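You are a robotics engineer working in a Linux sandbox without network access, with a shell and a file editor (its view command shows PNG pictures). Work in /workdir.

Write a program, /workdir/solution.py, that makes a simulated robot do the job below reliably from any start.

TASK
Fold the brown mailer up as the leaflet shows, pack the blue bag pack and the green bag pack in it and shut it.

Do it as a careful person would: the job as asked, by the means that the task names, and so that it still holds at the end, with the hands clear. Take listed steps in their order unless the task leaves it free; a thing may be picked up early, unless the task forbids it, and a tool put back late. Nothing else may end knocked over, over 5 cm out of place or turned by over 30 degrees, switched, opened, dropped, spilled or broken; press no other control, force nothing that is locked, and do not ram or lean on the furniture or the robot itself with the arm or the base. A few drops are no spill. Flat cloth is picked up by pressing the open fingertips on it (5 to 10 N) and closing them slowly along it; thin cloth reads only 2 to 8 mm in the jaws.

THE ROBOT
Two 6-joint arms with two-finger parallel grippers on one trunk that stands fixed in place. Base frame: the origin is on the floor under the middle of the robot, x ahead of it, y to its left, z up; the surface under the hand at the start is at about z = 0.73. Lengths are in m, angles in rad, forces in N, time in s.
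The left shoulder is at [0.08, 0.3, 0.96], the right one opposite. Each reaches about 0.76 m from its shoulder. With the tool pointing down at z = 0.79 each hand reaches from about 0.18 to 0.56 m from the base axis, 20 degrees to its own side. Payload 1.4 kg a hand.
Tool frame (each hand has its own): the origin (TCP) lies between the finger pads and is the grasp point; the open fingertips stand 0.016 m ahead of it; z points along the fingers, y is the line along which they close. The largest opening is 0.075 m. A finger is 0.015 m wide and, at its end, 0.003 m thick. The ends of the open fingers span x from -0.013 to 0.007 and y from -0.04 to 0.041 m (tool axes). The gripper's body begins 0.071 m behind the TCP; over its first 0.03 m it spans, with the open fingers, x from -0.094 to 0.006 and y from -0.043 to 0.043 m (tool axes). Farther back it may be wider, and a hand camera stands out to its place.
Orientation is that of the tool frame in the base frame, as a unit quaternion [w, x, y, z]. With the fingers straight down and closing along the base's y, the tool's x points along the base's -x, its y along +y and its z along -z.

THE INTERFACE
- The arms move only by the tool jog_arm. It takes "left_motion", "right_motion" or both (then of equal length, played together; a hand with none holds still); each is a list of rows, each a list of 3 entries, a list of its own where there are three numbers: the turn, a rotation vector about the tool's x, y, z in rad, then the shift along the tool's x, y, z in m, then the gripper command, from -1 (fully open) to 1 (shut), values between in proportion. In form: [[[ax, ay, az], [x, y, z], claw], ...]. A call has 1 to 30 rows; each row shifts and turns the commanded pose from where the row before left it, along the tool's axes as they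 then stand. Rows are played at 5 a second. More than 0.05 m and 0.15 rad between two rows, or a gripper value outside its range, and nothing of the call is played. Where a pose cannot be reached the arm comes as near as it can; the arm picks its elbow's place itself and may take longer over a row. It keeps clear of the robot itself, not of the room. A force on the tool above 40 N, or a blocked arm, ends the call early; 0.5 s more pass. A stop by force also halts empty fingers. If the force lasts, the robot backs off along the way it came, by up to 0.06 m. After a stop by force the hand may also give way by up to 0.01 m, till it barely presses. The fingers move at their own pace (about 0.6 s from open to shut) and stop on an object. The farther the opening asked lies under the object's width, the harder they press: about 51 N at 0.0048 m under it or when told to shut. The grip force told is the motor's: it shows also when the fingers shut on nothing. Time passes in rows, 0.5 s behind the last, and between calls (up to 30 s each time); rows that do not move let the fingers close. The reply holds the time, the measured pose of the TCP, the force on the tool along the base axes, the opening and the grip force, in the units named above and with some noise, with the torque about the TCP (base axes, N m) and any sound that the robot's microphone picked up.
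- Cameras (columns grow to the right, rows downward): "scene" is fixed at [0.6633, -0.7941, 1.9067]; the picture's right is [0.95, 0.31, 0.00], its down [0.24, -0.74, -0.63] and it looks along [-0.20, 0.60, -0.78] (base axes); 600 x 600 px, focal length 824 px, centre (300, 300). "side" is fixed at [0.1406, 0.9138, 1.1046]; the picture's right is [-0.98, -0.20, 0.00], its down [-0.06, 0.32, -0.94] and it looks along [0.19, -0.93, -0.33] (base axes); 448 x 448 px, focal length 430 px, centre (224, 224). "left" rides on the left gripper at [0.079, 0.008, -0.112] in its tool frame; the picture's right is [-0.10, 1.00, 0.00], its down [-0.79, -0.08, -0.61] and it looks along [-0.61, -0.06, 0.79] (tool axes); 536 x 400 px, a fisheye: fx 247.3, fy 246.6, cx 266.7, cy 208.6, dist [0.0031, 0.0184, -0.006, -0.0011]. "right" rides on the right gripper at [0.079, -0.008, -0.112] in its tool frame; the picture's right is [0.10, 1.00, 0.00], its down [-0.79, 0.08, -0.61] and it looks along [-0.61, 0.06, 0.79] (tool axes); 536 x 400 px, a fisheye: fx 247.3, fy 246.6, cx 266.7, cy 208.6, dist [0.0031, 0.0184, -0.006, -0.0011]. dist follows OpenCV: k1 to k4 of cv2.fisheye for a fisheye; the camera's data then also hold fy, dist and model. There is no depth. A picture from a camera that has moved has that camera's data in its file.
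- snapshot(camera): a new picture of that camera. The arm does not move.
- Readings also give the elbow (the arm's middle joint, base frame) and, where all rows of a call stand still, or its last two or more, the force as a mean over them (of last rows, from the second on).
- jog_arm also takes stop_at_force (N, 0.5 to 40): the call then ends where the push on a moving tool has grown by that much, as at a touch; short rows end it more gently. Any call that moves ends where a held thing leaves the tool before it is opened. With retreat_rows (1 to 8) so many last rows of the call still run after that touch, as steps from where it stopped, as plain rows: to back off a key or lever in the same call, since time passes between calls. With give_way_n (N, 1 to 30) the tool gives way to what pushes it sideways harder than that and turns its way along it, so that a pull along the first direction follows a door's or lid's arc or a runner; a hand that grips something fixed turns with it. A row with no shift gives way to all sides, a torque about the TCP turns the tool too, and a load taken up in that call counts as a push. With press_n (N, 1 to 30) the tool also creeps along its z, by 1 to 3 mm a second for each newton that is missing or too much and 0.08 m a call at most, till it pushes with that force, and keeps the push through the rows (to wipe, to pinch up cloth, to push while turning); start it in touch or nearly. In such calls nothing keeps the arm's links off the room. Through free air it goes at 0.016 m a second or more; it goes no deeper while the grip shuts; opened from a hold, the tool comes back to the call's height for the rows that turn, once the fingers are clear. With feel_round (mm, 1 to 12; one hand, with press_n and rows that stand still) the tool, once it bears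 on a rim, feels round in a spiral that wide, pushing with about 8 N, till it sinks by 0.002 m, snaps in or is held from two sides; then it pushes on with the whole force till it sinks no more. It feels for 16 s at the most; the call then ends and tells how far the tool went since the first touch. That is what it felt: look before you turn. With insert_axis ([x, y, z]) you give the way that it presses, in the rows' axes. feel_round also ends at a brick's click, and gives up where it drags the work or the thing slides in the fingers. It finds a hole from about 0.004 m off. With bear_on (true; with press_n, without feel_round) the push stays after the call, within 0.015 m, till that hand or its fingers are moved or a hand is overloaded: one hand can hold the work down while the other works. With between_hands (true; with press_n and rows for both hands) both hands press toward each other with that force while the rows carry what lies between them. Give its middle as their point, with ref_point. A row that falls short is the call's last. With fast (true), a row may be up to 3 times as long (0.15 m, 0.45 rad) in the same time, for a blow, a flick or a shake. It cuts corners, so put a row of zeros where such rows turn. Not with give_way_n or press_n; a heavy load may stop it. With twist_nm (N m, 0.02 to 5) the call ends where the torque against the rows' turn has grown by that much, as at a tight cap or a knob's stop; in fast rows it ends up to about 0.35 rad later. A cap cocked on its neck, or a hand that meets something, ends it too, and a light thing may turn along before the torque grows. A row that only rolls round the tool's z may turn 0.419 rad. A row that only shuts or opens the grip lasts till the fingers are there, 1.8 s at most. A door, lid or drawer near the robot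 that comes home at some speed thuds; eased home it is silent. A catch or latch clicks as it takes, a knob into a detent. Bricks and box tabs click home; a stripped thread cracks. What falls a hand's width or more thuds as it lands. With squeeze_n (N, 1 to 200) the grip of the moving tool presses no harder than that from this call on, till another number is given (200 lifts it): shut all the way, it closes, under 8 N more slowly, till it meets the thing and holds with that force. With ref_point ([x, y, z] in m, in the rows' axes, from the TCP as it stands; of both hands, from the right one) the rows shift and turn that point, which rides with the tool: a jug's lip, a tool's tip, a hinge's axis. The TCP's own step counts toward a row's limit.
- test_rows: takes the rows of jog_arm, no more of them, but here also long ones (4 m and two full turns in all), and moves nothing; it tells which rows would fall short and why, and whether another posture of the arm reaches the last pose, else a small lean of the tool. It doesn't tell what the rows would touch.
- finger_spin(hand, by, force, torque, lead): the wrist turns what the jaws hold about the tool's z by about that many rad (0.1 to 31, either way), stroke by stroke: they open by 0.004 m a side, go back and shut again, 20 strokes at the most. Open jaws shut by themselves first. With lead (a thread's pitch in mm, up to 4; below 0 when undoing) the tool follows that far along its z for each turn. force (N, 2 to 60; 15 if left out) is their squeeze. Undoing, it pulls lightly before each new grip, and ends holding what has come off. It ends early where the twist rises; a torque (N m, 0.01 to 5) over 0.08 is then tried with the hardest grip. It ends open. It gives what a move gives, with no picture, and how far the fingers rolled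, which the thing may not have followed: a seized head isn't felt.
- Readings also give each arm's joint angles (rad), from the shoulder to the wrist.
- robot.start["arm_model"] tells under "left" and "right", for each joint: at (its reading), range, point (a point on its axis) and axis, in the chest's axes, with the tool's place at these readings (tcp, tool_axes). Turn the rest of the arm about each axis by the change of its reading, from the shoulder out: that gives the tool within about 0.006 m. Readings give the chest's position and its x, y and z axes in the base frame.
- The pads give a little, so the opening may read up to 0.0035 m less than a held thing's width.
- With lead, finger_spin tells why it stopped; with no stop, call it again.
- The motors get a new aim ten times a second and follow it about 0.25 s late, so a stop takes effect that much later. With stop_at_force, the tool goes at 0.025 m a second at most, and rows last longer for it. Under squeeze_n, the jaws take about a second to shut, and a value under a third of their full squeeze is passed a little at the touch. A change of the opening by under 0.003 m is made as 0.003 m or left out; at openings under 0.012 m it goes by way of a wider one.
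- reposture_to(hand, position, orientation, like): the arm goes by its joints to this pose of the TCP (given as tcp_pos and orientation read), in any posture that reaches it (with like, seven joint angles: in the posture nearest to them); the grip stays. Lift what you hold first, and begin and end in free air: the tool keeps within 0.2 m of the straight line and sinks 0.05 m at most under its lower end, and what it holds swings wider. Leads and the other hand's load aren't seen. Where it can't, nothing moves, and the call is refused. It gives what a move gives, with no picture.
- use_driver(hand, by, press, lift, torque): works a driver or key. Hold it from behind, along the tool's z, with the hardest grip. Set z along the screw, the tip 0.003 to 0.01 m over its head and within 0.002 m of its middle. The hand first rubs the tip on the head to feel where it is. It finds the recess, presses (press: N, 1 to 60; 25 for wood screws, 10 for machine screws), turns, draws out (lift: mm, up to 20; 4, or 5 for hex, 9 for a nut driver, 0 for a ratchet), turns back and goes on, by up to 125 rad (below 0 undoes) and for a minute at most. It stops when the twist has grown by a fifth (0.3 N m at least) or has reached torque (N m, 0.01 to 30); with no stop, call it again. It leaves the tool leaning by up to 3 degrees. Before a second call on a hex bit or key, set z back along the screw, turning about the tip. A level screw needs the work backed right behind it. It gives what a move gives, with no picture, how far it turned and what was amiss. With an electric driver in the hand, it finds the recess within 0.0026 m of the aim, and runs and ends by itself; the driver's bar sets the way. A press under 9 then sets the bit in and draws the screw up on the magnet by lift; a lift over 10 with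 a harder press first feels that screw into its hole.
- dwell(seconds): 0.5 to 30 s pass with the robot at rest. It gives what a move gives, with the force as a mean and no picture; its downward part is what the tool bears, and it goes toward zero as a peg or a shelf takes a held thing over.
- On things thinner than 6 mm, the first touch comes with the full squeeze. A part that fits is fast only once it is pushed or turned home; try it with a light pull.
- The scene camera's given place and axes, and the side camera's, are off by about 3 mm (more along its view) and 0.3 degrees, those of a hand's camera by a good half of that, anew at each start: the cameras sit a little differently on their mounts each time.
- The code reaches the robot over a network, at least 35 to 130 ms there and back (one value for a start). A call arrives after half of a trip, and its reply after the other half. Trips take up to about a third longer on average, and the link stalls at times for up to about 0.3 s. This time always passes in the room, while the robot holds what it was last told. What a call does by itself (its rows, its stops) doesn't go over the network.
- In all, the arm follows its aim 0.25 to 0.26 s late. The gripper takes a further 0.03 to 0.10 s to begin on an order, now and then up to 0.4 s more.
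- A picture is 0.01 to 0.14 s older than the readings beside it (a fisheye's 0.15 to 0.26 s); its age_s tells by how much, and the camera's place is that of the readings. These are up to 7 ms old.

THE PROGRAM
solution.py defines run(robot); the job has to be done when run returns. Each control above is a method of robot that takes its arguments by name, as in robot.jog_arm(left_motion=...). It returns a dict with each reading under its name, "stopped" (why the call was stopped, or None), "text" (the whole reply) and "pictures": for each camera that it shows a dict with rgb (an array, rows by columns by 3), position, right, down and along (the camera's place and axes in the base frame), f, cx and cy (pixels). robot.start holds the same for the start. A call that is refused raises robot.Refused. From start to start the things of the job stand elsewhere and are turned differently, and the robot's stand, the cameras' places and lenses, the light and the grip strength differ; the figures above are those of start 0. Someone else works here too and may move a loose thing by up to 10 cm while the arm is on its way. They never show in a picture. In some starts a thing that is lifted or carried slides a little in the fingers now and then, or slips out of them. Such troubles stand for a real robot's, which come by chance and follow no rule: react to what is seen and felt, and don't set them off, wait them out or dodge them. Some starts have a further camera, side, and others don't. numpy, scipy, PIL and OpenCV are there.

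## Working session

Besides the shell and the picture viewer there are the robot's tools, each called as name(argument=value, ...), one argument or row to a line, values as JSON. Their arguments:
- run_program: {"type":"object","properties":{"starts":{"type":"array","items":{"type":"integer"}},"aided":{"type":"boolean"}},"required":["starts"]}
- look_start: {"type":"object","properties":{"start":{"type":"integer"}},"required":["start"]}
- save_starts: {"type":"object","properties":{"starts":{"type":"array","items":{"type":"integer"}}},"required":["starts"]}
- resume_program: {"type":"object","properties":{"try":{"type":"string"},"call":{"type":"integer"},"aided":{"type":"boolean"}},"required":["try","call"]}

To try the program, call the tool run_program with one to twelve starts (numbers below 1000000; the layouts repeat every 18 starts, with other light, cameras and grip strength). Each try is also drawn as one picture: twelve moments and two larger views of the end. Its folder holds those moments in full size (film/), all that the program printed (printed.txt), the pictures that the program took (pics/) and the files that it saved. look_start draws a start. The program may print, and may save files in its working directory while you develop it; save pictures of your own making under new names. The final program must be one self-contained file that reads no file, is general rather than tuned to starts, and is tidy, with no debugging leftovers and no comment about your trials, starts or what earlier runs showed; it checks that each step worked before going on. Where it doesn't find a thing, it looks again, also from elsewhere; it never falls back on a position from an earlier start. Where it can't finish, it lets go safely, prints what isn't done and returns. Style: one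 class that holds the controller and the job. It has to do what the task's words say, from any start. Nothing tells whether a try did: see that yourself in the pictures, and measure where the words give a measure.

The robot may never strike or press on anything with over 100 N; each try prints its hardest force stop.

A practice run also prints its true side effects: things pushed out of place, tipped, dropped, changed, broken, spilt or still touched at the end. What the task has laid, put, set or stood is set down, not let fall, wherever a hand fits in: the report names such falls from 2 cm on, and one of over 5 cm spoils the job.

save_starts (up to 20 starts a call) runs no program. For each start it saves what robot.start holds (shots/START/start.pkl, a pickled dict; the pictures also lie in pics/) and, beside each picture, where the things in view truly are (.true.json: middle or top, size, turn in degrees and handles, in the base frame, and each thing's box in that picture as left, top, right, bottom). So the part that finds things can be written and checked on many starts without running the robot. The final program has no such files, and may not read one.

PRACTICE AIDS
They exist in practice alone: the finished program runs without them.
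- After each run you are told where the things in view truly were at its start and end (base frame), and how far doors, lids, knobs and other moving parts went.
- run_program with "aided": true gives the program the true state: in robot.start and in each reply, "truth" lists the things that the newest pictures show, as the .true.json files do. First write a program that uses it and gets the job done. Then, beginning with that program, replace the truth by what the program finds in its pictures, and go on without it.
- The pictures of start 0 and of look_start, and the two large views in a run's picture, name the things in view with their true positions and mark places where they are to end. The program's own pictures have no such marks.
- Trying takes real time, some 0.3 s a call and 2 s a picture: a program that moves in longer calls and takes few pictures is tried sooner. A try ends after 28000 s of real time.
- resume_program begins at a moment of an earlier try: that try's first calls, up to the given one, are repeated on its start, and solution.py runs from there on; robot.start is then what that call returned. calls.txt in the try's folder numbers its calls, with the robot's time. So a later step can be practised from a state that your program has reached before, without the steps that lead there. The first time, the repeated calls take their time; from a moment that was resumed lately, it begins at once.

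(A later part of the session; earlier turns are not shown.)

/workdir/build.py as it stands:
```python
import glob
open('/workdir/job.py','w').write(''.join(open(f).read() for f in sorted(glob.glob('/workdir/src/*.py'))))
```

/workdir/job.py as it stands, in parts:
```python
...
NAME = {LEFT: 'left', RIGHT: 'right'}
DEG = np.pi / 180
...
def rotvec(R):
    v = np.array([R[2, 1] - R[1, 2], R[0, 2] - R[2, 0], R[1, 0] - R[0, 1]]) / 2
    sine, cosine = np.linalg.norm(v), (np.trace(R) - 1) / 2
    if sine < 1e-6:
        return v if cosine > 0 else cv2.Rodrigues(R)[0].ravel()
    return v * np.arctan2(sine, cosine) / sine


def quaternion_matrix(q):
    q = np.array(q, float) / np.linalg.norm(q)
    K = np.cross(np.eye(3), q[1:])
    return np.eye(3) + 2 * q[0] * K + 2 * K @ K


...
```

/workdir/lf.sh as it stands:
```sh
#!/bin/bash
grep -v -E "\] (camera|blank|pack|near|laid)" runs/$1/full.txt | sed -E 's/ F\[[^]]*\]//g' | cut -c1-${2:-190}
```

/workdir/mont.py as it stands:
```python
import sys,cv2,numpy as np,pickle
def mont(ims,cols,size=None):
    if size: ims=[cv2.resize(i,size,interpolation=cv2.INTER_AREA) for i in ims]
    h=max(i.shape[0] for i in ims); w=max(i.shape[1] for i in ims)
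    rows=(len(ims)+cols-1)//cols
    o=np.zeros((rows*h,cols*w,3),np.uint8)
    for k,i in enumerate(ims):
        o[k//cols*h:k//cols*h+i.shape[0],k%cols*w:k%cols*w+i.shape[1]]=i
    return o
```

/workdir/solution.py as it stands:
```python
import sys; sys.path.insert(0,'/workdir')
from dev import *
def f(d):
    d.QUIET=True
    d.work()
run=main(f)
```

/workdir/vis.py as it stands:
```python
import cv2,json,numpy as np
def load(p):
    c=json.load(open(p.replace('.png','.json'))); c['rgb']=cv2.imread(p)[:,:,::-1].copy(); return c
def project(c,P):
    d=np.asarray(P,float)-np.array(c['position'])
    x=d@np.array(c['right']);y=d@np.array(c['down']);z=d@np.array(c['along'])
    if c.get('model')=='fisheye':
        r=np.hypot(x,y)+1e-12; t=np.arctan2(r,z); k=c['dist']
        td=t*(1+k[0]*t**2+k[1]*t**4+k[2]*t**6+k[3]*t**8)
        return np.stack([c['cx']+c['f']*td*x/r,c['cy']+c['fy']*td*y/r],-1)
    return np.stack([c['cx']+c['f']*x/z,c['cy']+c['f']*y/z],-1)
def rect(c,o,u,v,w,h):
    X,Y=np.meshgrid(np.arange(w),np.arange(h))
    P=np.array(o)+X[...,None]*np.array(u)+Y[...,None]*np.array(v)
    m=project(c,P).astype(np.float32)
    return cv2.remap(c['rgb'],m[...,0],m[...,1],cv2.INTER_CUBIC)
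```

```bash
cd /workdir
cat > t8.py <<'E'
import pickle,sys,numpy as np
from dev import *
for run,lo,hi in [('056_start3',180,240),('056_start7',196,232),('056_start16',470,510),('056_start2',196,226)]:
    L=pickle.load(open(f'runs/{run}/log.pkl','rb'));print(run)
    for e in L['log']:
        if lo<=e['n']<=hi and (e['kind']=='snap' and e['c']=='scene' or e['r'].get('stopped') and e['kind']!='snap'):
            o=f"{e['n']} {e['kind']}"
            for h,n in NAME.items():
                c=e['st']['command'][h];p=np.array(e['r'][n+'_tcp_pos']);R=quaternion_matrix(e['r'][n+'_orientation'])
                o+=f" {n} {(c[0]-p)*1000} {rotvec(c[1]@R.T)/DEG}"
            print(o)
            if e['r'].get('stopped'): print(e['r']['text'][:300])
E
python t8.py
```

```text
056_start3
180 snap left [-0.7  5.2  6.5] [ 1.1 -1.3 -0.5] right [-42.4 -44.4 -44.1] [-10.3   9.   -1.5]
185 snap left [-0.6  4.5  4.7] [ 1.1 -1.2 -0.4] right [ 0.3 -2.3 -1.6] [-0.3  1.1 -0.6]
194 snap left [-48.1  36.4 -46.3] [ 9.2  8.4 -0.5] right [-0.3 -1.7 -1.9] [-0.2  1.1 -0.6]
201 snap left [-47.5  36.5 -46.1] [ 9.3  8.7 -0.3] right [ 1.5 -3.3  8.8] [-1.1 -1.2  0.4]
208 snap left [-47.1  36.6 -46. ] [ 9.3  8.9 -0.1] right [ 0.8 -5.1  9.5] [-1.1 -1.2  0.5]
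214 snap left [-47.1  36.6 -46. ] [ 9.3  8.9 -0.2] right [-5.   0.4  4.1] [-0.6  0.4  0.4]
221 jog_arm left [-40.4  30.5 -43.8] [9.8 7.1 0.4] right [-13.8 -33.1 -29.5] [-7.4  3.4 -1.1]
time_s: 667.5
left_tcp_pos: [0.3785, 0.058, 0.7809]
left_orientation: [0.18, 0.683, 0.681, -0.192]
left_wrist_force: [0.7, 1.1, 2.6]
left_ft_torque: [0.0, -0.04, 0.04]
left_grip_width: 0.0024
left_finger_force: 60.3
left_joint angles: [0.546, 0.578, 0.0, 1.939, 0.344, 1.112, -0.962]
left_elbow: [0.2
233 snap left [-21.9   5.4  11. ] [9.4 7.9 1.1] right [ 4.1 -0.8 -1.5] [ 1.5 -0.1  0.5]
056_start7
197 snap left [-47.4  39.6 -42.8] [ 9.7  9.2 -0.1] right [ 0.8 -3.6  7.6] [-1.  -1.3  0.3]
203 snap left [-47.3  39.5 -42.8] [ 9.7  9.2 -0.1] right [-6.2 -1.7  2.1] [-0.2  0.1  0.6]
213 jog_arm left [-43.8  35.7 -43.9] [9.8 8.2 0.4] right [-81.6 -48.2 -52.3] [-9.  17.9 -0.3]
time_s: 646.6
left_tcp_pos: [0.3795, 0.0484, 0.784]
left_orientation: [0.203, 0.678, 0.686, -0.169]
left_wrist_force: [-0.2, 0.2, 0.9]
left_ft_torque: [-0.01, -0.08, -0.02]
left_grip_width: 0.0022
left_finger_force: 52.7
left_joint angles: [0.583, 0.548, 0.0, 1.983, 0.255, 1.164, -0.901]
left_elbow:
225 snap left [-20.6   9.4  16.8] [8.4 7.9 1.4] right [ 1.4  1.3 -5. ] [ 1.8 -0.7  0.1]
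056_start16
472 snap left [3.9 3.1 5.9] [ 1.  -1.5 -0.8] right [6.3 0.8 1.5] [ 1.  -0.3  0.2]
488 jog_arm left [-15.9  55.9  86.7] [-0.1 -0.9 -0.9] right [ 14.4 -16.2 100.3] [-0.2 -2.8 -2. ]
time_s: 1277.1
left_tcp_pos: [0.4338, 0.0311, 0.7761]
left_orientation: [0.16, -0.127, 0.828, -0.522]
left_wrist_force: [-1.1, -0.8, -0.3]
left_ft_torque: [0.02, 0.0, 0.01]
left_grip_width: 0.0
left_finger_force: 43.6
left_joint angles: [0.319, 0.881, 0.0, 2.176, -0.92, 0.855, 1.031]
left_elbow: [0.
500 snap left [0.7 3.5 6.4] [ 1.1 -1.2 -0.5] right [ 5.4 -0.2 -1. ] [ 1.1 -0.1  0.6]
508 snap left [-1.2  2.2  3.7] [ 0.8 -0.7 -0.4] right [-1.7  3.1  6. ] [ 1.  -0.6  0.7]
056_start2
198 snap left [-41.4  35.8 -45.5] [ 9.4  7.5 -0.8] right [ 0.7 -6.7  7.5] [-1.  -1.   0.4]
204 snap left [-41.5  35.8 -45.5] [ 9.3  7.4 -0.8] right [-2.7  0.  -0.6] [-0.1  0.7  0.3]
211 jog_arm left [-36.1  32.  -44.6] [9.7 6.1 0. ] right [-12.5 -29.4 -23.6] [-6.2  2.8 -0.8]
time_s: 657.8
left_tcp_pos: [0.3855, 0.0647, 0.7796]
left_orientation: [0.162, 0.668, 0.695, -0.212]
left_wrist_force: [-1.9, 0.6, 3.2]
left_ft_torque: [-0.08, -0.15, 0.02]
left_grip_width: 0.0026
left_finger_force: 58.2
left_joint angles: [0.51, 0.62, 0.0, 1.869, 0.424, 1.079, -0.963]
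left_elbow: [
223 snap left [-16.8   5.5   8.4] [9.3 7.5 0.6] right [ 3.7  1.9 -0.9] [ 1.3 -0.   0.7]
```

```bash
cd /workdir && ./lf.sh 056_start12 | sed -n '/MARK roll_side1/,$p' | sed -E 's/(Lbe|Lfe|Li|Lo|Lt|Rbe|Rfe|Ri|Ro|Rt)=[0-9-]+\?? ?//g' | grep -v "grip front" | cut -c1-150; cat t4.py; cat show.py
```

```text
MARK roll_side1 247 t=714.8
[253] look [428.   -4.7  -0.1] 0.84 496 err [-5.   0.3 -1.1] t0 lid=0(-0)
[263] look [439.7  35.   48.7] 0.77 438 err [-6.3 -0.  -1.3] t0 lid=-0(-0)
[268] astride l[272.8 341.8   2.8] w74.7 | [446  35  50] z-0 t0 back=90 front=90 
[269] gripped l[273.9 340.8   2.9] w54.3 | [446  35  50] z-0 t0 back=90 front=90 
[270] above l[-11.2  -3.1  81.2] w54.3 | [446  35  50] z-0 t0 back=90 front=90 
[274] inside blue [428.2  40.  138.7] 0.78 err [-6.8  1.  -1.3]
[277] inside blue [434.2  35.5 138.7] 0.79 err [-5.8 -0.5 -1.3]
[282] look [440.8  32.3  48.5] 0.77 436 err [-6.2 -0.7 -0.5] t0 lid=-1(-1)
MARK blue 282 t=784.6
[292] look [440.4  -1.2  -0.2] 0.88 481 err [-4.6 -0.2 -1.2] t0 lid=0(-1)
[302] look [440.  -35.5 -49.2] 0.92 504 err [-5.   0.5 -0.2] t0 lid=0(-1)
[307] astride r[285.9 336.1   3.1] w75.0 | [445 -36 -49] z-0 t0 back=89 front=90 
[308] gripped r[288.7 335.1   3.9] w53.8 | [445 -36 -49] z-0 t0 back=89 front=90 
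[309] above r[-9.9 -3.5 81.1] w53.8 | [445 -36 -49] z-0 t0 back=89 front=90 
[313] inside green [431.5 -38.   40.8] 0.77 err [-6.5  0.  -1.2]
[316] inside green [443.5 -30.5  40.8] 0.78 err [-2.5  1.5 -1.2]
[321] look [439.1 -36.6 -49. ] 0.92 505 err [-5.9 -0.6  0. ] t0 lid=0(-1)
MARK green 321 t=865.1
[329] look [429.9   2.6  -0.7] 0.91 275 err [-5.1 -0.4 -0.7] t0 lid=0(-1)
[332] flat l[ 51.4  46.4 113. ] w7.2 | [435   3   0] z-0 t0 back=90 front=91 Lw=172 
[337] look [429.6   2.5  -0.3] 0.83 261 err [-5.4 -0.5 -0.3] t0 lid=1(-1) Lw=103(104)
MARK fold_wing1 337 t=923.0
[343] look [429.8   6.2  -0.7] 0.84 458 err [-4.2  2.2 -0.7] t0 lid=1(-1)
[351] look [429.4  -2.1  -1.8] 0.83 240 err [-4.6  2.9 -0.8] t0 lid=1(-1)
[354] flat r[ 53.4  51.1 114.3] w6.7 | [435  -5   0] z0 t0 back=90? front=90 Lw=103? Rw=172 
[359] look [430.   -1.7  -1.6] 0.86 225 err [-5.   2.3 -1.6] t0 lid=-0(-1) Rw=100(104)
MARK fold_wing-1 359 t=986.7
[367] look [444.4 -53.9  98.3] 0.80 406 err [-5.6 -0.9 -0.7] t0 lid=-0(-1)
[369] grip tuck flap r[ 58.3  30.5 196. ] w2.1 | [450 -53  99] z0 t0 back=90 front=90 Lw=103 Rw=103 
[371] tuck bent r[ 42.3  29.8 164.1] w2.1 | [451 -58  98] z10 t11 back=90 front=90 Lw=103 lid=5 Rw=103 tuck=92
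[377] look [445.3 -48.9  98.8] 0.86 465 err [-5.7  0.1  0.8] t0 lid=2(-0) tuck=50(54)
MARK crease_tuck 377 t=1042.7
[381] lowered r[-28.5   1.5 131.9] w50.0 l[57.   2.6 42.4] w0.0 | [451 -49  98] z-0 t0 back=91 front=90 Lw=103 lid=46 Rw=103 Rt=
[386] pushed r[ -6.2  -4.  118.3] w50.5 l[56.4  1.8 42.5] w0.0 | [458 -48 101] z0 t0 back=91 front=90 Lw=103 lid=44 Rw=103 
[390] down r[-16.7 -12.6  77.9] w50.5 l[56.8  2.6 41.3] w0.0 | [462 -46 103] z-0 t0 back=90 front=90 Lw=103 lid=70 Rw=103 
[395] look [453.4 -45.6 101.9] 0.85 367 err [-5.6 -0.6 -0.1] t0 lid=67(66) tuck=103(104)
MARK tuck_lid 395 t=1073.8
[398] pressed r[-22.6   7.   60.3] w0.0 | [456 -47 102] z-0 t0 back=91 front=89 Lw=103 lid=92 Rw=103 tuck=88
[403] look [449.7 -45.8 101.6] 0.89 380 err [-6.3  1.2 -0.4] t0 lid=91(91) tuck=89(88)
MARK press_lid 403 t=1108.3
from off import *
run=sys.argv[1];D=pickle.load(open(f'/workdir/runs/{run}/log.pkl','rb'));d=MailerJob(Rb);d.links=D['links'];L={e['n']:e for e in D['log']}
ims=[]
for n in map(int,sys.argv[2:]):
    for k in range(n-2,n+1):
        e=L[k]
        if e['kind']!='snap': continue
        v=view(d,e);e2=L.get(n+1,e);pl,an=e2['place'],{**e2['angle'],**tangles(L[n])}
        im=v.lens['rgb'][:,:,::-1].copy()
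        idx,seen,nor,st=d.find_edges(v,pl,an,3);P=project(v,d.rims(pl,an)[0])
        im[v.clear<.5]//=2
        z=2;im=cv2.resize(im,None,fx=z,fy=z,interpolation=cv2.INTER_CUBIC)
        for p in P: cv2.circle(im,tuple(np.clip(p*z+.5,-9e3,9e3).astype(int).tolist()),1,(255,255,0),-1)
        for p,s in zip(seen,st): cv2.circle(im,tuple((p*z+.5).astype(int).tolist()),2,(0,255,0) if s else (0,0,255),-1)
        c=(np.median(P,0)*z).astype(int);im=cv2.getRectSubPix(im,(560,520),tuple(map(float,c)));ims.append(im)
cv2.imwrite('v/a.png',mont(ims,3))
import sys,glob,pickle,cv2,os
from mont import *
# show.py cams [run] [from] [to] [cols] [scale]
run=sys.argv[2] if len(sys.argv)>2 and sys.argv[2]!='-' else sorted(glob.glob('runs/*'))[-1][5:]
a=int(sys.argv[3]) if len(sys.argv)>3 else 0;b=int(sys.argv[4]) if len(sys.argv)>4 else 10**6
cols=int(sys.argv[5]) if len(sys.argv)>5 else 4;sc=float(sys.argv[6]) if len(sys.argv)>6 else 0.75
from vis import project
D=pickle.load(open(f'runs/{run}/log.pkl','rb'));ims=[]
for e in D['log']:
    if e['kind']=='snap' and e['c'] in sys.argv[1].split(',') and a<=e['n']<=b:
        im=e['cam']['rgb'][:,:,::-1].copy()
        if e['c'] in('scene','side'):
            c=np.array(e['truth']['brown mailer']['centre'] if e.get('truth') else e['centre'])+[0,0,0.05];u=project(e['cam'],c);k=e['cam']['f']/np.linalg.norm(c-e['cam']['position'])
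            z=536/(0.46*k);im=cv2.warpAffine(im,np.array([[z,0,268-z*u[0]],[0,z,200-z*u[1]]]),(536,400),flags=cv2.INTER_CUBIC)
        cv2.putText(im,str(e['n']),(5,25),0,0.9,(0,0,255),2);ims.append(cv2.resize(im,None,fx=sc,fy=sc,interpolation=cv2.INTER_AREA))
cv2.imwrite('v/a.png',mont(ims,cols));print(len(ims))
```

```bash
cd /workdir && python - <<'E'
import pickle,cv2
from mont import *
D=pickle.load(open('runs/056_start16/log.pkl','rb'));L={e['n']:e for e in D['log']}
ims=[]
for n in (301,303,311,314,348,392):
    e=L[n];print(n,e['kind'],e.get('c'))
    if e['kind']=='snap': ims.append(e['cam']['rgb'][:,:,::-1].copy())
cv2.imwrite('v/a.png',mont(ims,3))
for n in range(300,322):
    t=L[n]['truth'];print(n,L[n]['kind'],t['blue bag pack']['centre'],t['blue bag pack']['yaw'],t['blue bag pack']['n'],t['brown mailer']['centre'],t['brown mailer']['yaw'])
E
grep -E "^\[(30[0-9])\]" runs/056_start16/full.txt | cut -c1-120; grep -E "laid blue" runs/056_start16/full.txt
```

```text
301 snap left
303 snap left
311 snap left
314 snap left
348 snap left
392 snap right
300 jog_arm [0.437, 0.478, 0.738] 179.0 300 [0.444, 0.038, 0.731] -40.0
301 snap [0.437, 0.478, 0.738] 179.0 301 [0.444, 0.038, 0.731] -40.0
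302 jog_arm [0.437, 0.478, 0.738] 179.0 302 [0.444, 0.038, 0.731] -40.0
303 snap [0.437, 0.478, 0.738] 179.0 303 [0.444, 0.038, 0.731] -40.0
304 jog_arm [0.437, 0.478, 0.738] 179.0 304 [0.444, 0.038, 0.731] -40.0
305 jog_arm [0.437, 0.477, 0.739] 180.0 305 [0.444, 0.038, 0.731] -40.0
306 jog_arm [0.423, 0.049, 0.81] 140.0 306 [0.444, 0.038, 0.731] -40.0
307 jog_arm [0.436, 0.039, 0.81] 140.0 307 [0.444, 0.038, 0.731] -40.0
308 jog_arm [0.434, 0.045, 0.742] 140.0 308 [0.444, 0.038, 0.731] -40.0
309 jog_arm [0.435, 0.045, 0.741] 140.0 309 [0.445, 0.038, 0.731] -40.0
310 jog_arm [0.435, 0.045, 0.741] 140.0 310 [0.445, 0.038, 0.731] -40.0
311 snap [0.435, 0.045, 0.741] 140.0 311 [0.445, 0.038, 0.731] -40.0
312 jog_arm [0.459, 0.021, 0.741] 139.0 312 [0.469, 0.015, 0.731] -40.0
313 jog_arm [0.459, 0.022, 0.741] 139.0 313 [0.469, 0.016, 0.731] -40.0
314 snap [0.459, 0.022, 0.741] 139.0 314 [0.469, 0.016, 0.731] -40.0
315 jog_arm [0.45, 0.029, 0.741] 139.0 315 [0.469, 0.016, 0.731] -40.0
316 jog_arm [0.45, 0.029, 0.741] 139.0 316 [0.469, 0.016, 0.731] -41.0
317 snap [0.45, 0.029, 0.741] 139.0 317 [0.469, 0.016, 0.731] -41.0
318 jog_arm [0.447, 0.032, 0.741] 139.0 318 [0.469, 0.016, 0.731] -41.0
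319 jog_arm [0.447, 0.032, 0.741] 139.0 319 [0.469, 0.016, 0.731] -41.0
320 snap [0.447, 0.032, 0.741] 139.0 320 [0.469, 0.016, 0.731] -41.0
321 jog_arm [0.446, 0.033, 0.741] 139.0 321 [0.468, 0.018, 0.731] -41.0
[301] near blue [435.  475.5   0. ] 0.81 err [-2.  -2.5  1. ]
[303] near blue [434. 476.   0.] 0.71 err [-3. -2.  1.]
[304] astride l[333.  281.    5.7] F[-4.6  2.5  1.3] w74.6 | [444  38  50] z-0 t0 back=90 front=90 Lbe=90 Lfe=90 Li=99 L
[305] gripped l[333.2 281.1   5.2] F[-3.8  2.2  2. ] w54.2 | [444  38  50] z-0 t0 back=90 front=90 Lbe=90 Lfe=90 Li=99 L
[307] above l[-2.7  0.4 77.6] F[ 0.9  5.5 -1.6] w54.2 | [444  38  50] z-0 t0 back=90 front=90 Lbe=90 Lfe=90 Li=99 Lo=90 
[35] laid blue [437.5 472.    0. ] 0.80 err [ 0.5 -6.   1. ]
```

View /workdir/v/a.png

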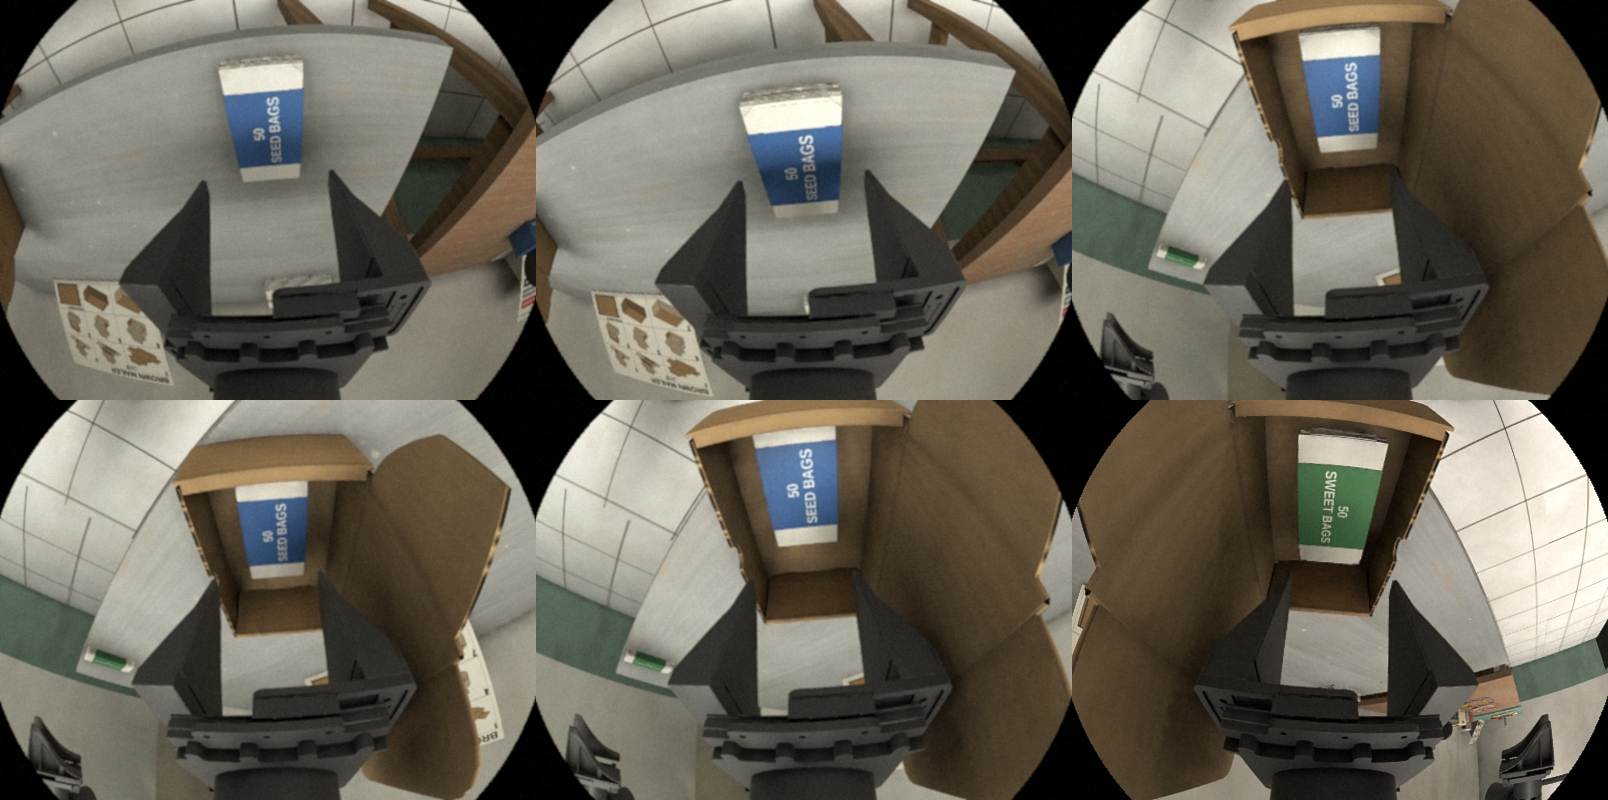

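```bash
cd /workdir && cat off.py | head -40; python t4.py 056_start16 299 456
```

```text
"""offline: rebuild views from a run's log"""
import build,pickle,glob,sys,time
from dev import *
from mont import mont
class Rb: start=dict(pickle.load(open('/workdir/shots/14/start.pkl','rb')));Refused=Exception
def load(run):
    D=pickle.load(open(glob.glob(f'/workdir/runs/{run}*/log.pkl')[0],'rb'));d=MailerJob(Rb);d.links=D['links'];d.trace=d.report=lambda *a:None
    return d,{e['n']:e for e in D['log']}
def view(d,e,error=None):
    d.reading=e['r'];d.target=dict(e['target']);d.error=dict(error or e['error']);d.place=e['place'].copy();d.angle=dict(e['angle'])
    class R:
        def snapshot(camera): return {'pictures':{camera:e['cam']}}
    d.robot=R;return d.picture(e['c'])
def tplace(e):
    m=e['truth']['brown mailer'];return np.array([m['centre'][0]*1000,m['centre'][1]*1000,wrap(m['yaw']+90)])
def tangles(e): return {key(n):t['now'] for n,t in e['truth'].items() if 'now' in t}
def overlay(d,v,place=None,angle=None,col=(0,255,255)):
    im=v.lens['rgb'][:,:,::-1].copy();P=project(v,d.rims(d.place if place is None else place,angle or d.angle)[0])
    for p in P:
        if np.isfinite(p).all() and np.abs(p).max()<2000: cv2.circle(im,(int(p[0]*8+.5),int(p[1]*8+.5)),5,col,-1,cv2.LINE_AA,3)
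    return im
```

View /workdir/v/a.png

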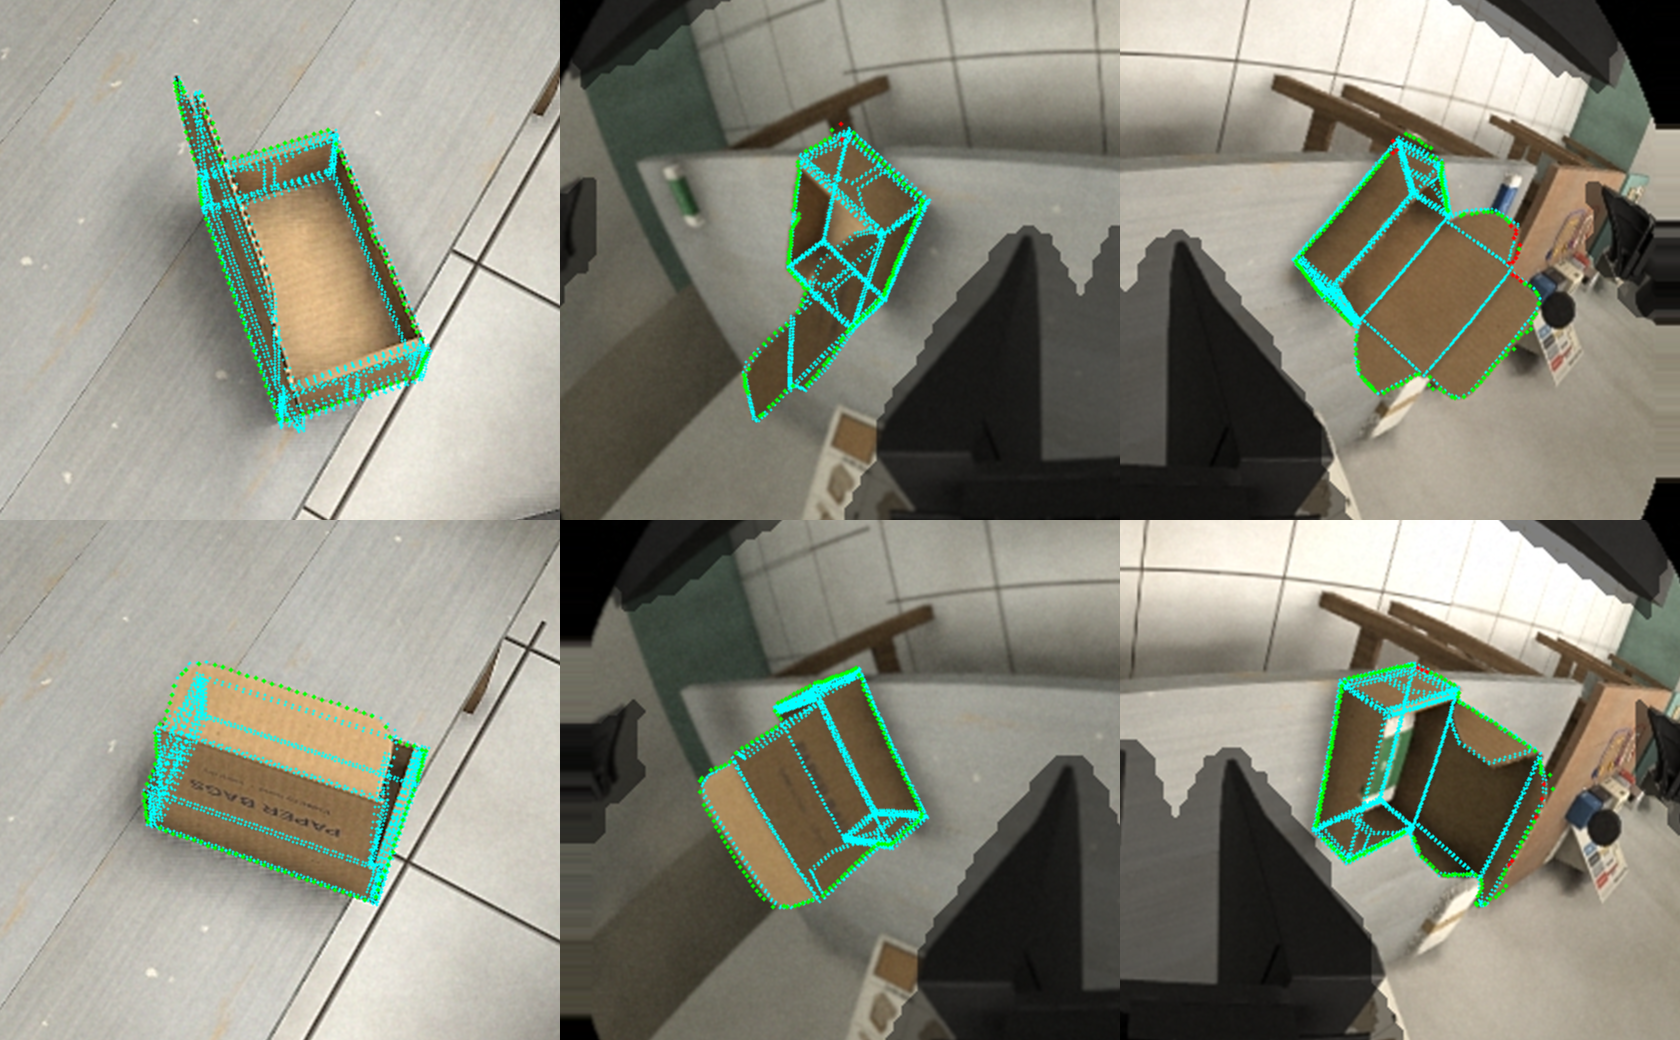

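```bash
cd /workdir && grep -h -E "over [lr].*back=14" runs/056_start*/full.txt | cut -c1-170; python show.py scene 056_start9 140 140 1 1.2; cp v/a.png v/b.png; cat dry.py; sed -n 1,80p model.py
```

```text
[140] over l[ 22.9 124.5  22.2] F[-0.5  4.1 14.6] w4.3 | [ 407 -128    2] z10 t6 back=143 front=82 Lbe=-10 Lfe=-6 Lo=6 lid=3 Rfe=-8?
[142] over l[ 25.  123.8  19.1] F[ 1.3  1.2 13. ] w3.6 | [ 437 -132    5] z12 t7 back=143 front=92 Lbe=-11 Lfe=-8 Lo=7 Rfe=-8
[142] over r[ 21.6 123.5  19.1] F[-1.8  4.8 14.8] w4.1 | [430 135   0] z10 t6 back=143 front=84 Lfe=-9 lid=3 Rbe=-10 Rfe=-7 Rw=2 Ro=6
[152] over r[ 20.7 121.4  21.5] F[-0.9  3.4 13.1] w3.7 | [426 133   0] z8 t5 back=142 front=78 Lfe=-8 lid=3 Rbe=-10 Rfe=-7 Rw=2 Ro=5
[199] over r[ 20.4 123.   19. ] F[-0.9  1.7 12.8] w3.4 | [425 138  -4] z12 t8 back=142 front=95 Lfe=-9 Rbe=-10 Rfe=-10 Ro=8
[141] over l[ 20.8 118.6  19.7] F[ 0.9  0.8 13.5] w3.3 | [ 441 -135    5] z16 t9 back=143 front=102 Lbe=-12 Lfe=-12 Lo=9 Rfe=-9
[141] over l[ 20.8 121.6  20.7] F[ 0.6  1.2 13.6] w3.5 | [ 435 -129    4] z12 t8 back=143 front=96 Lbe=-10 Lfe=-9 Lo=8 Rfe=-5
"""dry run of solution.py: reach and clearances. dry.py [-v] [view indices]"""
import sys,build,types,pickle,cv2
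import dev
from dev import *
from model import hand as handcloud,_cyl,draw,cKDTree
import model
OLD={'front':'fw','back':'bw','lid':'l','tuck':'tf'}
def oldang(a): return {(OLD.get(k) or (k if isinstance(k,str) else 'lr'[k[1]<0]+{'front ear':'fe','back ear':'be','outer':'ow','top':'wt','inner':'iw','wing':'lW'}[k[0]])):v for k,v in a.items()}
def armcloud(s,h,q):
    p,R,P,A=s.chain(s.links[h],q);P=P*1000;c=p*1000+R@[-44,0,-167];o=P[4]-c;o/=np.linalg.norm(o)
    return np.vstack([_cyl(c+o*25,c+o*95,33,10),_cyl(P[3]-A[3]*38,P[3]+A[3]*38,33,10),_cyl(P[3],c+o*45,25,10),_cyl(P[2]+(P[3]-P[2])*.2,P[3],32,12),_cyl(P[1],P[2],35,14)])/1000
def cloud(s,h,nominal=False):
    q=(s.target if nominal else s.aim)[h];p0,R0=s.chain(s.links[h],q)[:2];p,R=(p0,R0) if nominal else s.true_pose(h,q)
    return np.vstack([handcloud(NAME[h],s.width[h])@R.T+p,(armcloud(s,h,q)-p0)@R0@R.T+p])
NF=2*len(model.FING);LOG=[];W={}
lead0=Dev.lead
def lead(s,h,*a):
    o=lead0(s,h,*a);W['i']=W.get('i',0)+1
    def low(k,v): W[k]=min(W.get(k,(9e9,)),v)
    lo,hi=s.links[h]['range'].T;m=np.minimum(s.aim[h]-lo,hi-s.aim[h]);low('lim',(round(m.min(),2),NAME[h][0],int(m.argmin())+1,W['i']))
    for nom in(False,True):
        a,b=cloud(s,h,nom),cloud(s,-h,nom);low('hands',(round(min(cKDTree(a).query(b[::2],distance_upper_bound=0.08)[0].min(),.08)*1000),W['i']))
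        P=a[:-550];low('slab',(round(1000*np.linalg.norm(np.c_[P[:,0]-.166,np.abs(P[:,2]-.82)-.035,np.abs(P[:,1])-.43].clip(0),axis=1).min()),W['i']))
        if not nom: low('body',(round(a[NF:,2].min()*1000-730),W['i']));low('tips',(round(a[:NF,2].min()*1000-730),W['i']));low('far',(-round(a[a[:,2]<.95,0].max(initial=0)*1000),))
    if getattr(s,'watch',None):
        m,s.mirror=s.mirror,1;R,t=s.frame();s.mirror=m;c=(cloud(s,h)-t)@R*1000;c=c[np.abs(c).max(1)<300]
        if len(c):
            g=model.gap(np.c_[-c[:,1],c[:,0],c[:,2]-1.5],oldang(s.angle));n=min(s.watch,key=g.get);low('card',(round(g[n]),n,NAME[h][0],W['i']))
    return o
def send(s,rows,options):
    s.n+=1
    for h in rows:
        q=np.zeros(7);q[JOINTS]=s.aim[h];s.reading[NAME[h]+'_joint angles']=q;s.reading[NAME[h]+'_grip_width']=max(s.width[h],2.5)/1000
    if W and ('-v' in sys.argv or W['hands'][0]<25 or W['lim'][0]<.2 or W['slab'][0]<25 or W['body'][0]<10 or W['tips'][0]<2 or W.get('card',(99,))[0]<10): print(f'  call {s.n} ({W.pop("i")}):',*[f'{k} {" ".join(map(str,v))};' for k,v in W.items()])
    W.clear()
def view(s,ang={},title='',tilt=0,**k):
    m,s.mirror=s.mirror,1;R,t=s.frame();s.mirror=m;ang=oldang({**s.angle,**ang});C=[(cloud(s,h)-t)@R*1000 for h in(1,-1)]
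    if tilt: C=[(c-[-54,0,0])@rot([0,-tilt*DEG,0])+[-54,0,0] for c in C]
    for h,c in zip('lr',C):
        g=model.gap(np.c_[-c[:,1],c[:,0],c[:,2]-1.5],ang);g={n:round(float(v),1) for n,v in g.items() if v<10}
        if g: print('  view',len(LOG),title,h,g)
    LOG.append(draw(ang,C,title=title,**k))
Dev.say=lambda *a:None;Dev.lead=lead;Dev.send=send;Dev.view=view;Dev.DRY=True
Dev.trace=lambda s,t,*a:'-v' in sys.argv and print(s.n,t);Dev.mark=Dev.save=Dev.snap=lambda s,*a:None;Dev.cheat=lambda s,*a:None
Dev.wait=lambda s,t:setattr(s,'n',s.n+1)
carry0=Dev.carry
def carry(s,*a,**k):
    w,s.watch=getattr(s,'watch',None),None;carry0(s,*a,**k);s.watch=w
Dev.carry=carry
class Rb:
    start=dict(pickle.load(open('shots/14/start.pkl','rb')));start.pop('truth',None);Refused=Exception
def probe(action,place,watch,angle={},state=('042_start16','rolled')):
    """worst values over an action"""
    d=Dev(Rb,state);d.place=np.array(place,float);d.depth=place[0]+25;d.watch=None
    d.angle.update({('outer',1):90,('top',1):80,('inner',1):100,('outer',-1):90,('top',-1):80,('inner',-1):100,'back':88,'lid':0,**angle})
    d.view=lambda a={},**k:None;d.out_of_reach=lambda r:None
    def snd(rows,options):
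        for h in rows:
            q=np.zeros(7);q[JOINTS]=d.aim[h];d.reading[NAME[h]+'_joint angles']=q;d.reading[NAME[h]+'_grip_width']=max(d.width[h],2.5)/1000
    d.send=snd;d.park(1,-1);W.clear();d.watch=watch;action(d)
    return ' '.join(f'{k} {" ".join(map(str,v))};' for k,v in W.items() if k in('lim','slab','card','far'))
if __name__=='__main__':
    import solution
    solution.run(Rb)
    if LOG:
        a=[int(x) for x in sys.argv[1:] if x.isdigit()] or range(min(3,len(LOG)))
        cv2.imwrite('v/a.png',np.vstack([LOG[i] for i in a]))
import numpy as np,cv2
from kin import *
from scipy.spatial import cKDTree
D2R=np.pi/180
def _box(lo,hi,s=6):
    g=[np.linspace(a,b,max(2,int(np.ceil((b-a)/s))+1)) for a,b in zip(lo,hi)]
    P=np.stack(np.meshgrid(*g,indexing='ij'),-1).reshape(-1,3)
    return P[((P==lo)|(P==hi)).any(1)]
def _cyl(a,b,r,s=7):
    a,b=np.array(a,float),np.array(b,float);L=np.linalg.norm(b-a);z=(b-a)/L;x=np.cross(z,[.3,.5,.8]);x/=np.linalg.norm(x);y=np.cross(z,x);P=[]
    for t in np.linspace(0,L,int(L/s)+2):
        for rr in ([r] if 0<t<L else np.linspace(r,3,int(r/s)+1)):
            an=np.linspace(0,2*np.pi,int(2*np.pi*rr/s)+3);P.append(a+z*t+rr*(np.cos(an)[:,None]*x+np.sin(an)[:,None]*y))
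    return np.vstack(P)
def _finger():
    P=[]
    for h in [0,1.5,3,5,7,10,13,16,20,24,28,32,36,40,44,47,50,53,58,63,68,74,80]:
        x0=np.interp(h,[0,10,20,30,40,50,53],[-5,-16,-28,-41,-56,-82,-98]);t=np.interp(h,[0,26,68],[2.2,6.5,24])
        for x in np.linspace(x0,6,int((6-x0)/4)+2):
            for y in np.linspace(0,t,int(t/6)+2): P.append([x,y,16-h])
    return np.array(P)
FING=_finger()
BODY=np.vstack([_box(np.array([-94,-43,-80.]),np.array([6,43,-64.])),_cyl([-44,0,-80],[-44,0,-190],28),_box(np.array([-92,-14,-108.]),np.array([-70,14,-80.]))])
def hand(h,w):
    sg=1 if h=='left' else -1
    f=FING+[0,w/2,0]
    cam=np.vstack([_cyl([-16,0,-120],[75,sg*8,-120],5),_cyl([83,sg*8,-130],[83,sg*8,-108],14)])
    return np.vstack([f,f*[1,-1,1],BODY,cam])/1000
def arm(K,q):
    p,R,P,A=K.fk(q,True);P=P*1000;c=p*1000+R@[-44,0,-167]
    o=P[4]-c;o/=np.linalg.norm(o)
    return np.vstack([_cyl(c+o*25,c+o*95,33,10),_cyl(P[3]-A[3]*38,P[3]+A[3]*38,33,10),_cyl(P[3],c+o*45,25,10),_cyl(P[2]+(P[3]-P[2])*.2+np.cross(A[2],P[3]-P[2])*0.0,P[3],32,12),_cyl(P[1],P[2],35,14)])/1000
# name: parent, hinge point, fold axis, outline (flat, mm)
def _panels():
    Pn={'base':(None,None,None,[(-93,-54),(93,-54),(93,54),(-93,54)]),
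     'fw':('base',(0,-54),(-1,0),[(-90,-54),(-90,-113),(90,-113),(90,-54)]),
     'bw':('base',(0,54),(1,0),[(-90,54),(90,54),(90,113),(-90,113)]),
     'l':('bw',(0,113),(1,0),[(-82,113),(82,113),(82,217.4),(-82,217.4)]),
     'tf':('l',(0,217.4),(1,0),[(-78,217.4),(78,217.4),(78,253),(73,265),(62,269.5),(-62,269.5),(-73,265),(-78,253)])}
    for n,s in(('r',1),('l',-1)):
        m=lambda o,t=1:[(s*x,t*y) for x,y in (o if s*t>0 else o[::-1])]
        ear=[(90,57),(137,57.5),(140,60),(140,95),(116,110),(90,111)]
        Pn[n+'be']=('bw',(s*90,0),(0,-s),m(ear));Pn[n+'fe']=('fw',(s*90,0),(0,-s),m(ear,-1))
        Pn[n+'ow']=('base',(s*93,0),(0,-s),m([(93,-55.5),(152.5,-55.5),(152.5,55.5),(93,55.5)]))
        Pn[n+'wt']=(n+'ow',(s*152.5,0),(0,-s),m([(152.5,-51.5),(159,-51.5),(159,51.5),(152.5,51.5)]))
        Pn[n+'iw']=(n+'wt',(s*159,0),(0,-s),m([(159,-51.5),(217,-49),(217,49),(159,51.5)]))
        Pn[n+'lW']=('l',(s*82,0),(0,-s),m([(82,113.5),(98,120),(110,129),(122,142),(132.5,158),(132.5,192),(82,210.5)]))
    return Pn
PAN=_panels()
def frames(ang):
    """panel frames (R,t) mapping flat mailer coords (mm) to folded mailer coords"""
    F={'base':(np.eye(3),np.zeros(3))}
    for n,(par,c,a,o) in PAN.items():
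        if par is None: continue
        r=rv(np.r_[a,0]*ang.get(n,0)*D2R);c=np.r_[c,0.];R,t=F[par];F[n]=(R@r,R@(c-r@c)+t)
    return F
def gap(P,ang):
    """least distance (mm) from points P (mailer frame mm, z=0 mid-plane) to each panel"""
    out={}
    for n,(R,t) in frames(ang).items():
        Q=(P-t)@R;o=np.array(PAN[n][3],float);e=np.roll(o,-1,0)-o;nn=np.c_[e[:,1],-e[:,0]];nn/=np.linalg.norm(nn,axis=1)[:,None]
        d=(Q[:,:2]@nn.T-(o*nn).sum(1)).max(1);z=np.abs(Q[:,2])-1.5
        out[n]=(np.hypot(d.clip(0),z.clip(0))+np.maximum(d,z).clip(None,0)).min()
    return out
def draw(ang,clouds,views=((0,90),(0,0),(90,0)),s=1.1,size=(520,440),title=''):
    """clouds in work frame mm; views = (azimuth, elevation) of the eye's direction"""
    ims=[]
    for az,el in views:
        f=Rz(az*D2R)@Ry(el*D2R)@[1,0,0];u=Rz(az*D2R)@[0,-1,0];v=np.cross(f,u)
        im=np.full((size[1],size[0],3),255,np.uint8);pr=lambda P:np.c_[size[0]/2+s*((P-[20,0,0])@u),size[1]*(0.5+0.4*np.cos(el*D2R))+s*((P-[20,0,0])@v)]
        polys=[]
        for n,(R,t) in frames(ang).items():
            o=np.c_[np.array(PAN[n][3],float),np.zeros(len(PAN[n][3]))]@R.T+t;o=np.c_[o[:,1],-o[:,0],o[:,2]+1.5];polys.append((o.mean(0)@f,o))
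        for dd,o in sorted(polys,key=lambda x:-x[0]): cv2.fillPoly(im,[pr(o).astype(np.int32)],(190,220,240))
        for P,c in zip(clouds,((200,0,0),(0,140,0),(0,0,0))):
            U=pr(P).astype(int);U=U[(U>=0).all(1)&(U<size).all(1)];im[U[:,1],U[:,0]]=c
        for dd,o in polys: cv2.polylines(im,[pr(o).astype(np.int32)],True,(0,60,200),1)
        cv2.putText(im,title,(4,16),0,0.55,(0,0,0),1);ims.append(im)
    return np.hstack(ims)Traceback (most recent call last):
  File "/workdir/show.py", line 16, in <module>
    cv2.imwrite('v/a.png',mont(ims,cols));print(len(ims))
                          ~~~~^^^^^^^^^^
  File "/workdir/mont.py", line 4, in mont
    h=max(i.shape[0] for i in ims); w=max(i.shape[1] for i in ims)
ValueError: max() iterable argument is empty
```

```bash
cd /workdir && cat dry2.py t7.py t5.py
```

```text
"""dry run of the whole chain from a 'ready' state"""
from dry import *
run=sys.argv[1]
d=Dev(Rb,(run,'ready'));d.held_place=d.place;d.loose=();d.attempt=0;d.holder=None
def look(*a):
    hands=[h for h in NAME if h!=d.holder];d.go({h:d.aside(h) for h in hands},rest=3)
d.look=look;d.align_blank=lambda:None;d.check_grip=lambda *a:None
d.read_width=lambda h:10 if d.angle['outer',1]<80 and d.angle['back']>80 else 60;d.picture=lambda c:None
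d.search_pack=lambda n,v,near,top=17:(near,1.);d.report=lambda *a:None
def g(n,h,p): d.go({h:d.free((*p[:2],5),(0,0,-20),0)});return np.r_[p[:2],0],(0,0,-20)
d.grip_pack=g
def mark(n):
    print('---',n,d.n,d.place)
    d.watch={'stand_back_wall':['l','tf','llW','rlW'],'green':['tf'],'fold_wing-1':['tf','l','llW','rlW'],'crease_tuck':None}.get(n,getattr(d,'watch',None))
d.mark=mark
s0=Dev.slide
def slide(s,*a,**k):
    w,s.watch=getattr(s,'watch',None),None;s0(s,*a,**k);s.watch=w
Dev.slide=slide
for f in(d.raise_walls,d.fold_ears,d.roll_sides,d.pack,d.fold_flaps,d.shut): f()
from dry import *
d=Dev(Rb,('055_start9','fold_ear-11'));d.look=lambda *a:d.go({h:d.aside(h) for h in NAME if h!=d.holder});d.read_width=lambda h:10;d.check_grip=lambda *a:None
d.angle.update({('outer',-1):52,('top',-1):42,('inner',-1):69,'back':86,'front':89});d.watch=['l','rlW','llW','bw','rfe','rbe','fw'];d.hold_box(1)
t0=Dev.trace;ims=[]
go=d.go
def g(legs,**k):
    if -1 in legs and isinstance(legs[-1],list) and len(legs[-1])==7:
        for i,l in enumerate(legs[-1]):
            go({-1:l})
            if i in(1,2,3,6): view(d,{('outer',-1):(52,52,52,52,65,78,90)[i]},str(i))
    else: go(legs,**k)
d.go=g;d.watch=['l','rlW','llW','rfe','rbe'];d.roll_side(-1)
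cv2.imwrite('v/a.png',np.vstack(LOG[:4]))
"""replay the looks of runs offline"""
from off import *
import re
def looks(run):
    D=pickle.load(open(f'/workdir/runs/{run}/log.pkl','rb'));d=MailerJob(Rb);d.links=D['links'];L={e['n']:e for e in D['log']}
    for l in open(f'/workdir/runs/{run}/full.txt'):
        m=re.match(r'\[(\d+)\] look',l)
        if m:
            n=int(m[1]);k=n
            while L[k]['c']!='scene': k-=1
            yield d,n,[view(d,L[i]) for i in range(k,n+1)],L[n]
if __name__=='__main__':
  rng=np.random.default_rng(0)
  for run in sys.argv[2:]:
    for d,n,views,e in list(looks(run))[:int(sys.argv[1])]:
        T=tangles(e);tp=tplace(e);A={**dict.fromkeys(PANELS,0.),**T};o=f'{run} {n}';t0=time.time()
        for k in range(3):
            a=dict(A);loose=['back'] if a['back']>10 else ['front'];a[loose[0]]+=(-7,0,7)[k]
            p,a,sh,c=d.fit_place(views,tp+rng.normal(size=3)*[7,7,2.5],a,(14,10,7,5,3,2,2),loose)
            o+=f' | {p-tp} {a[loose[0]]-A[loose[0]]:+.1f} {sh:.2f}'
        print(o,c,f'{(time.time()-t0)/3:.1f}s')
```

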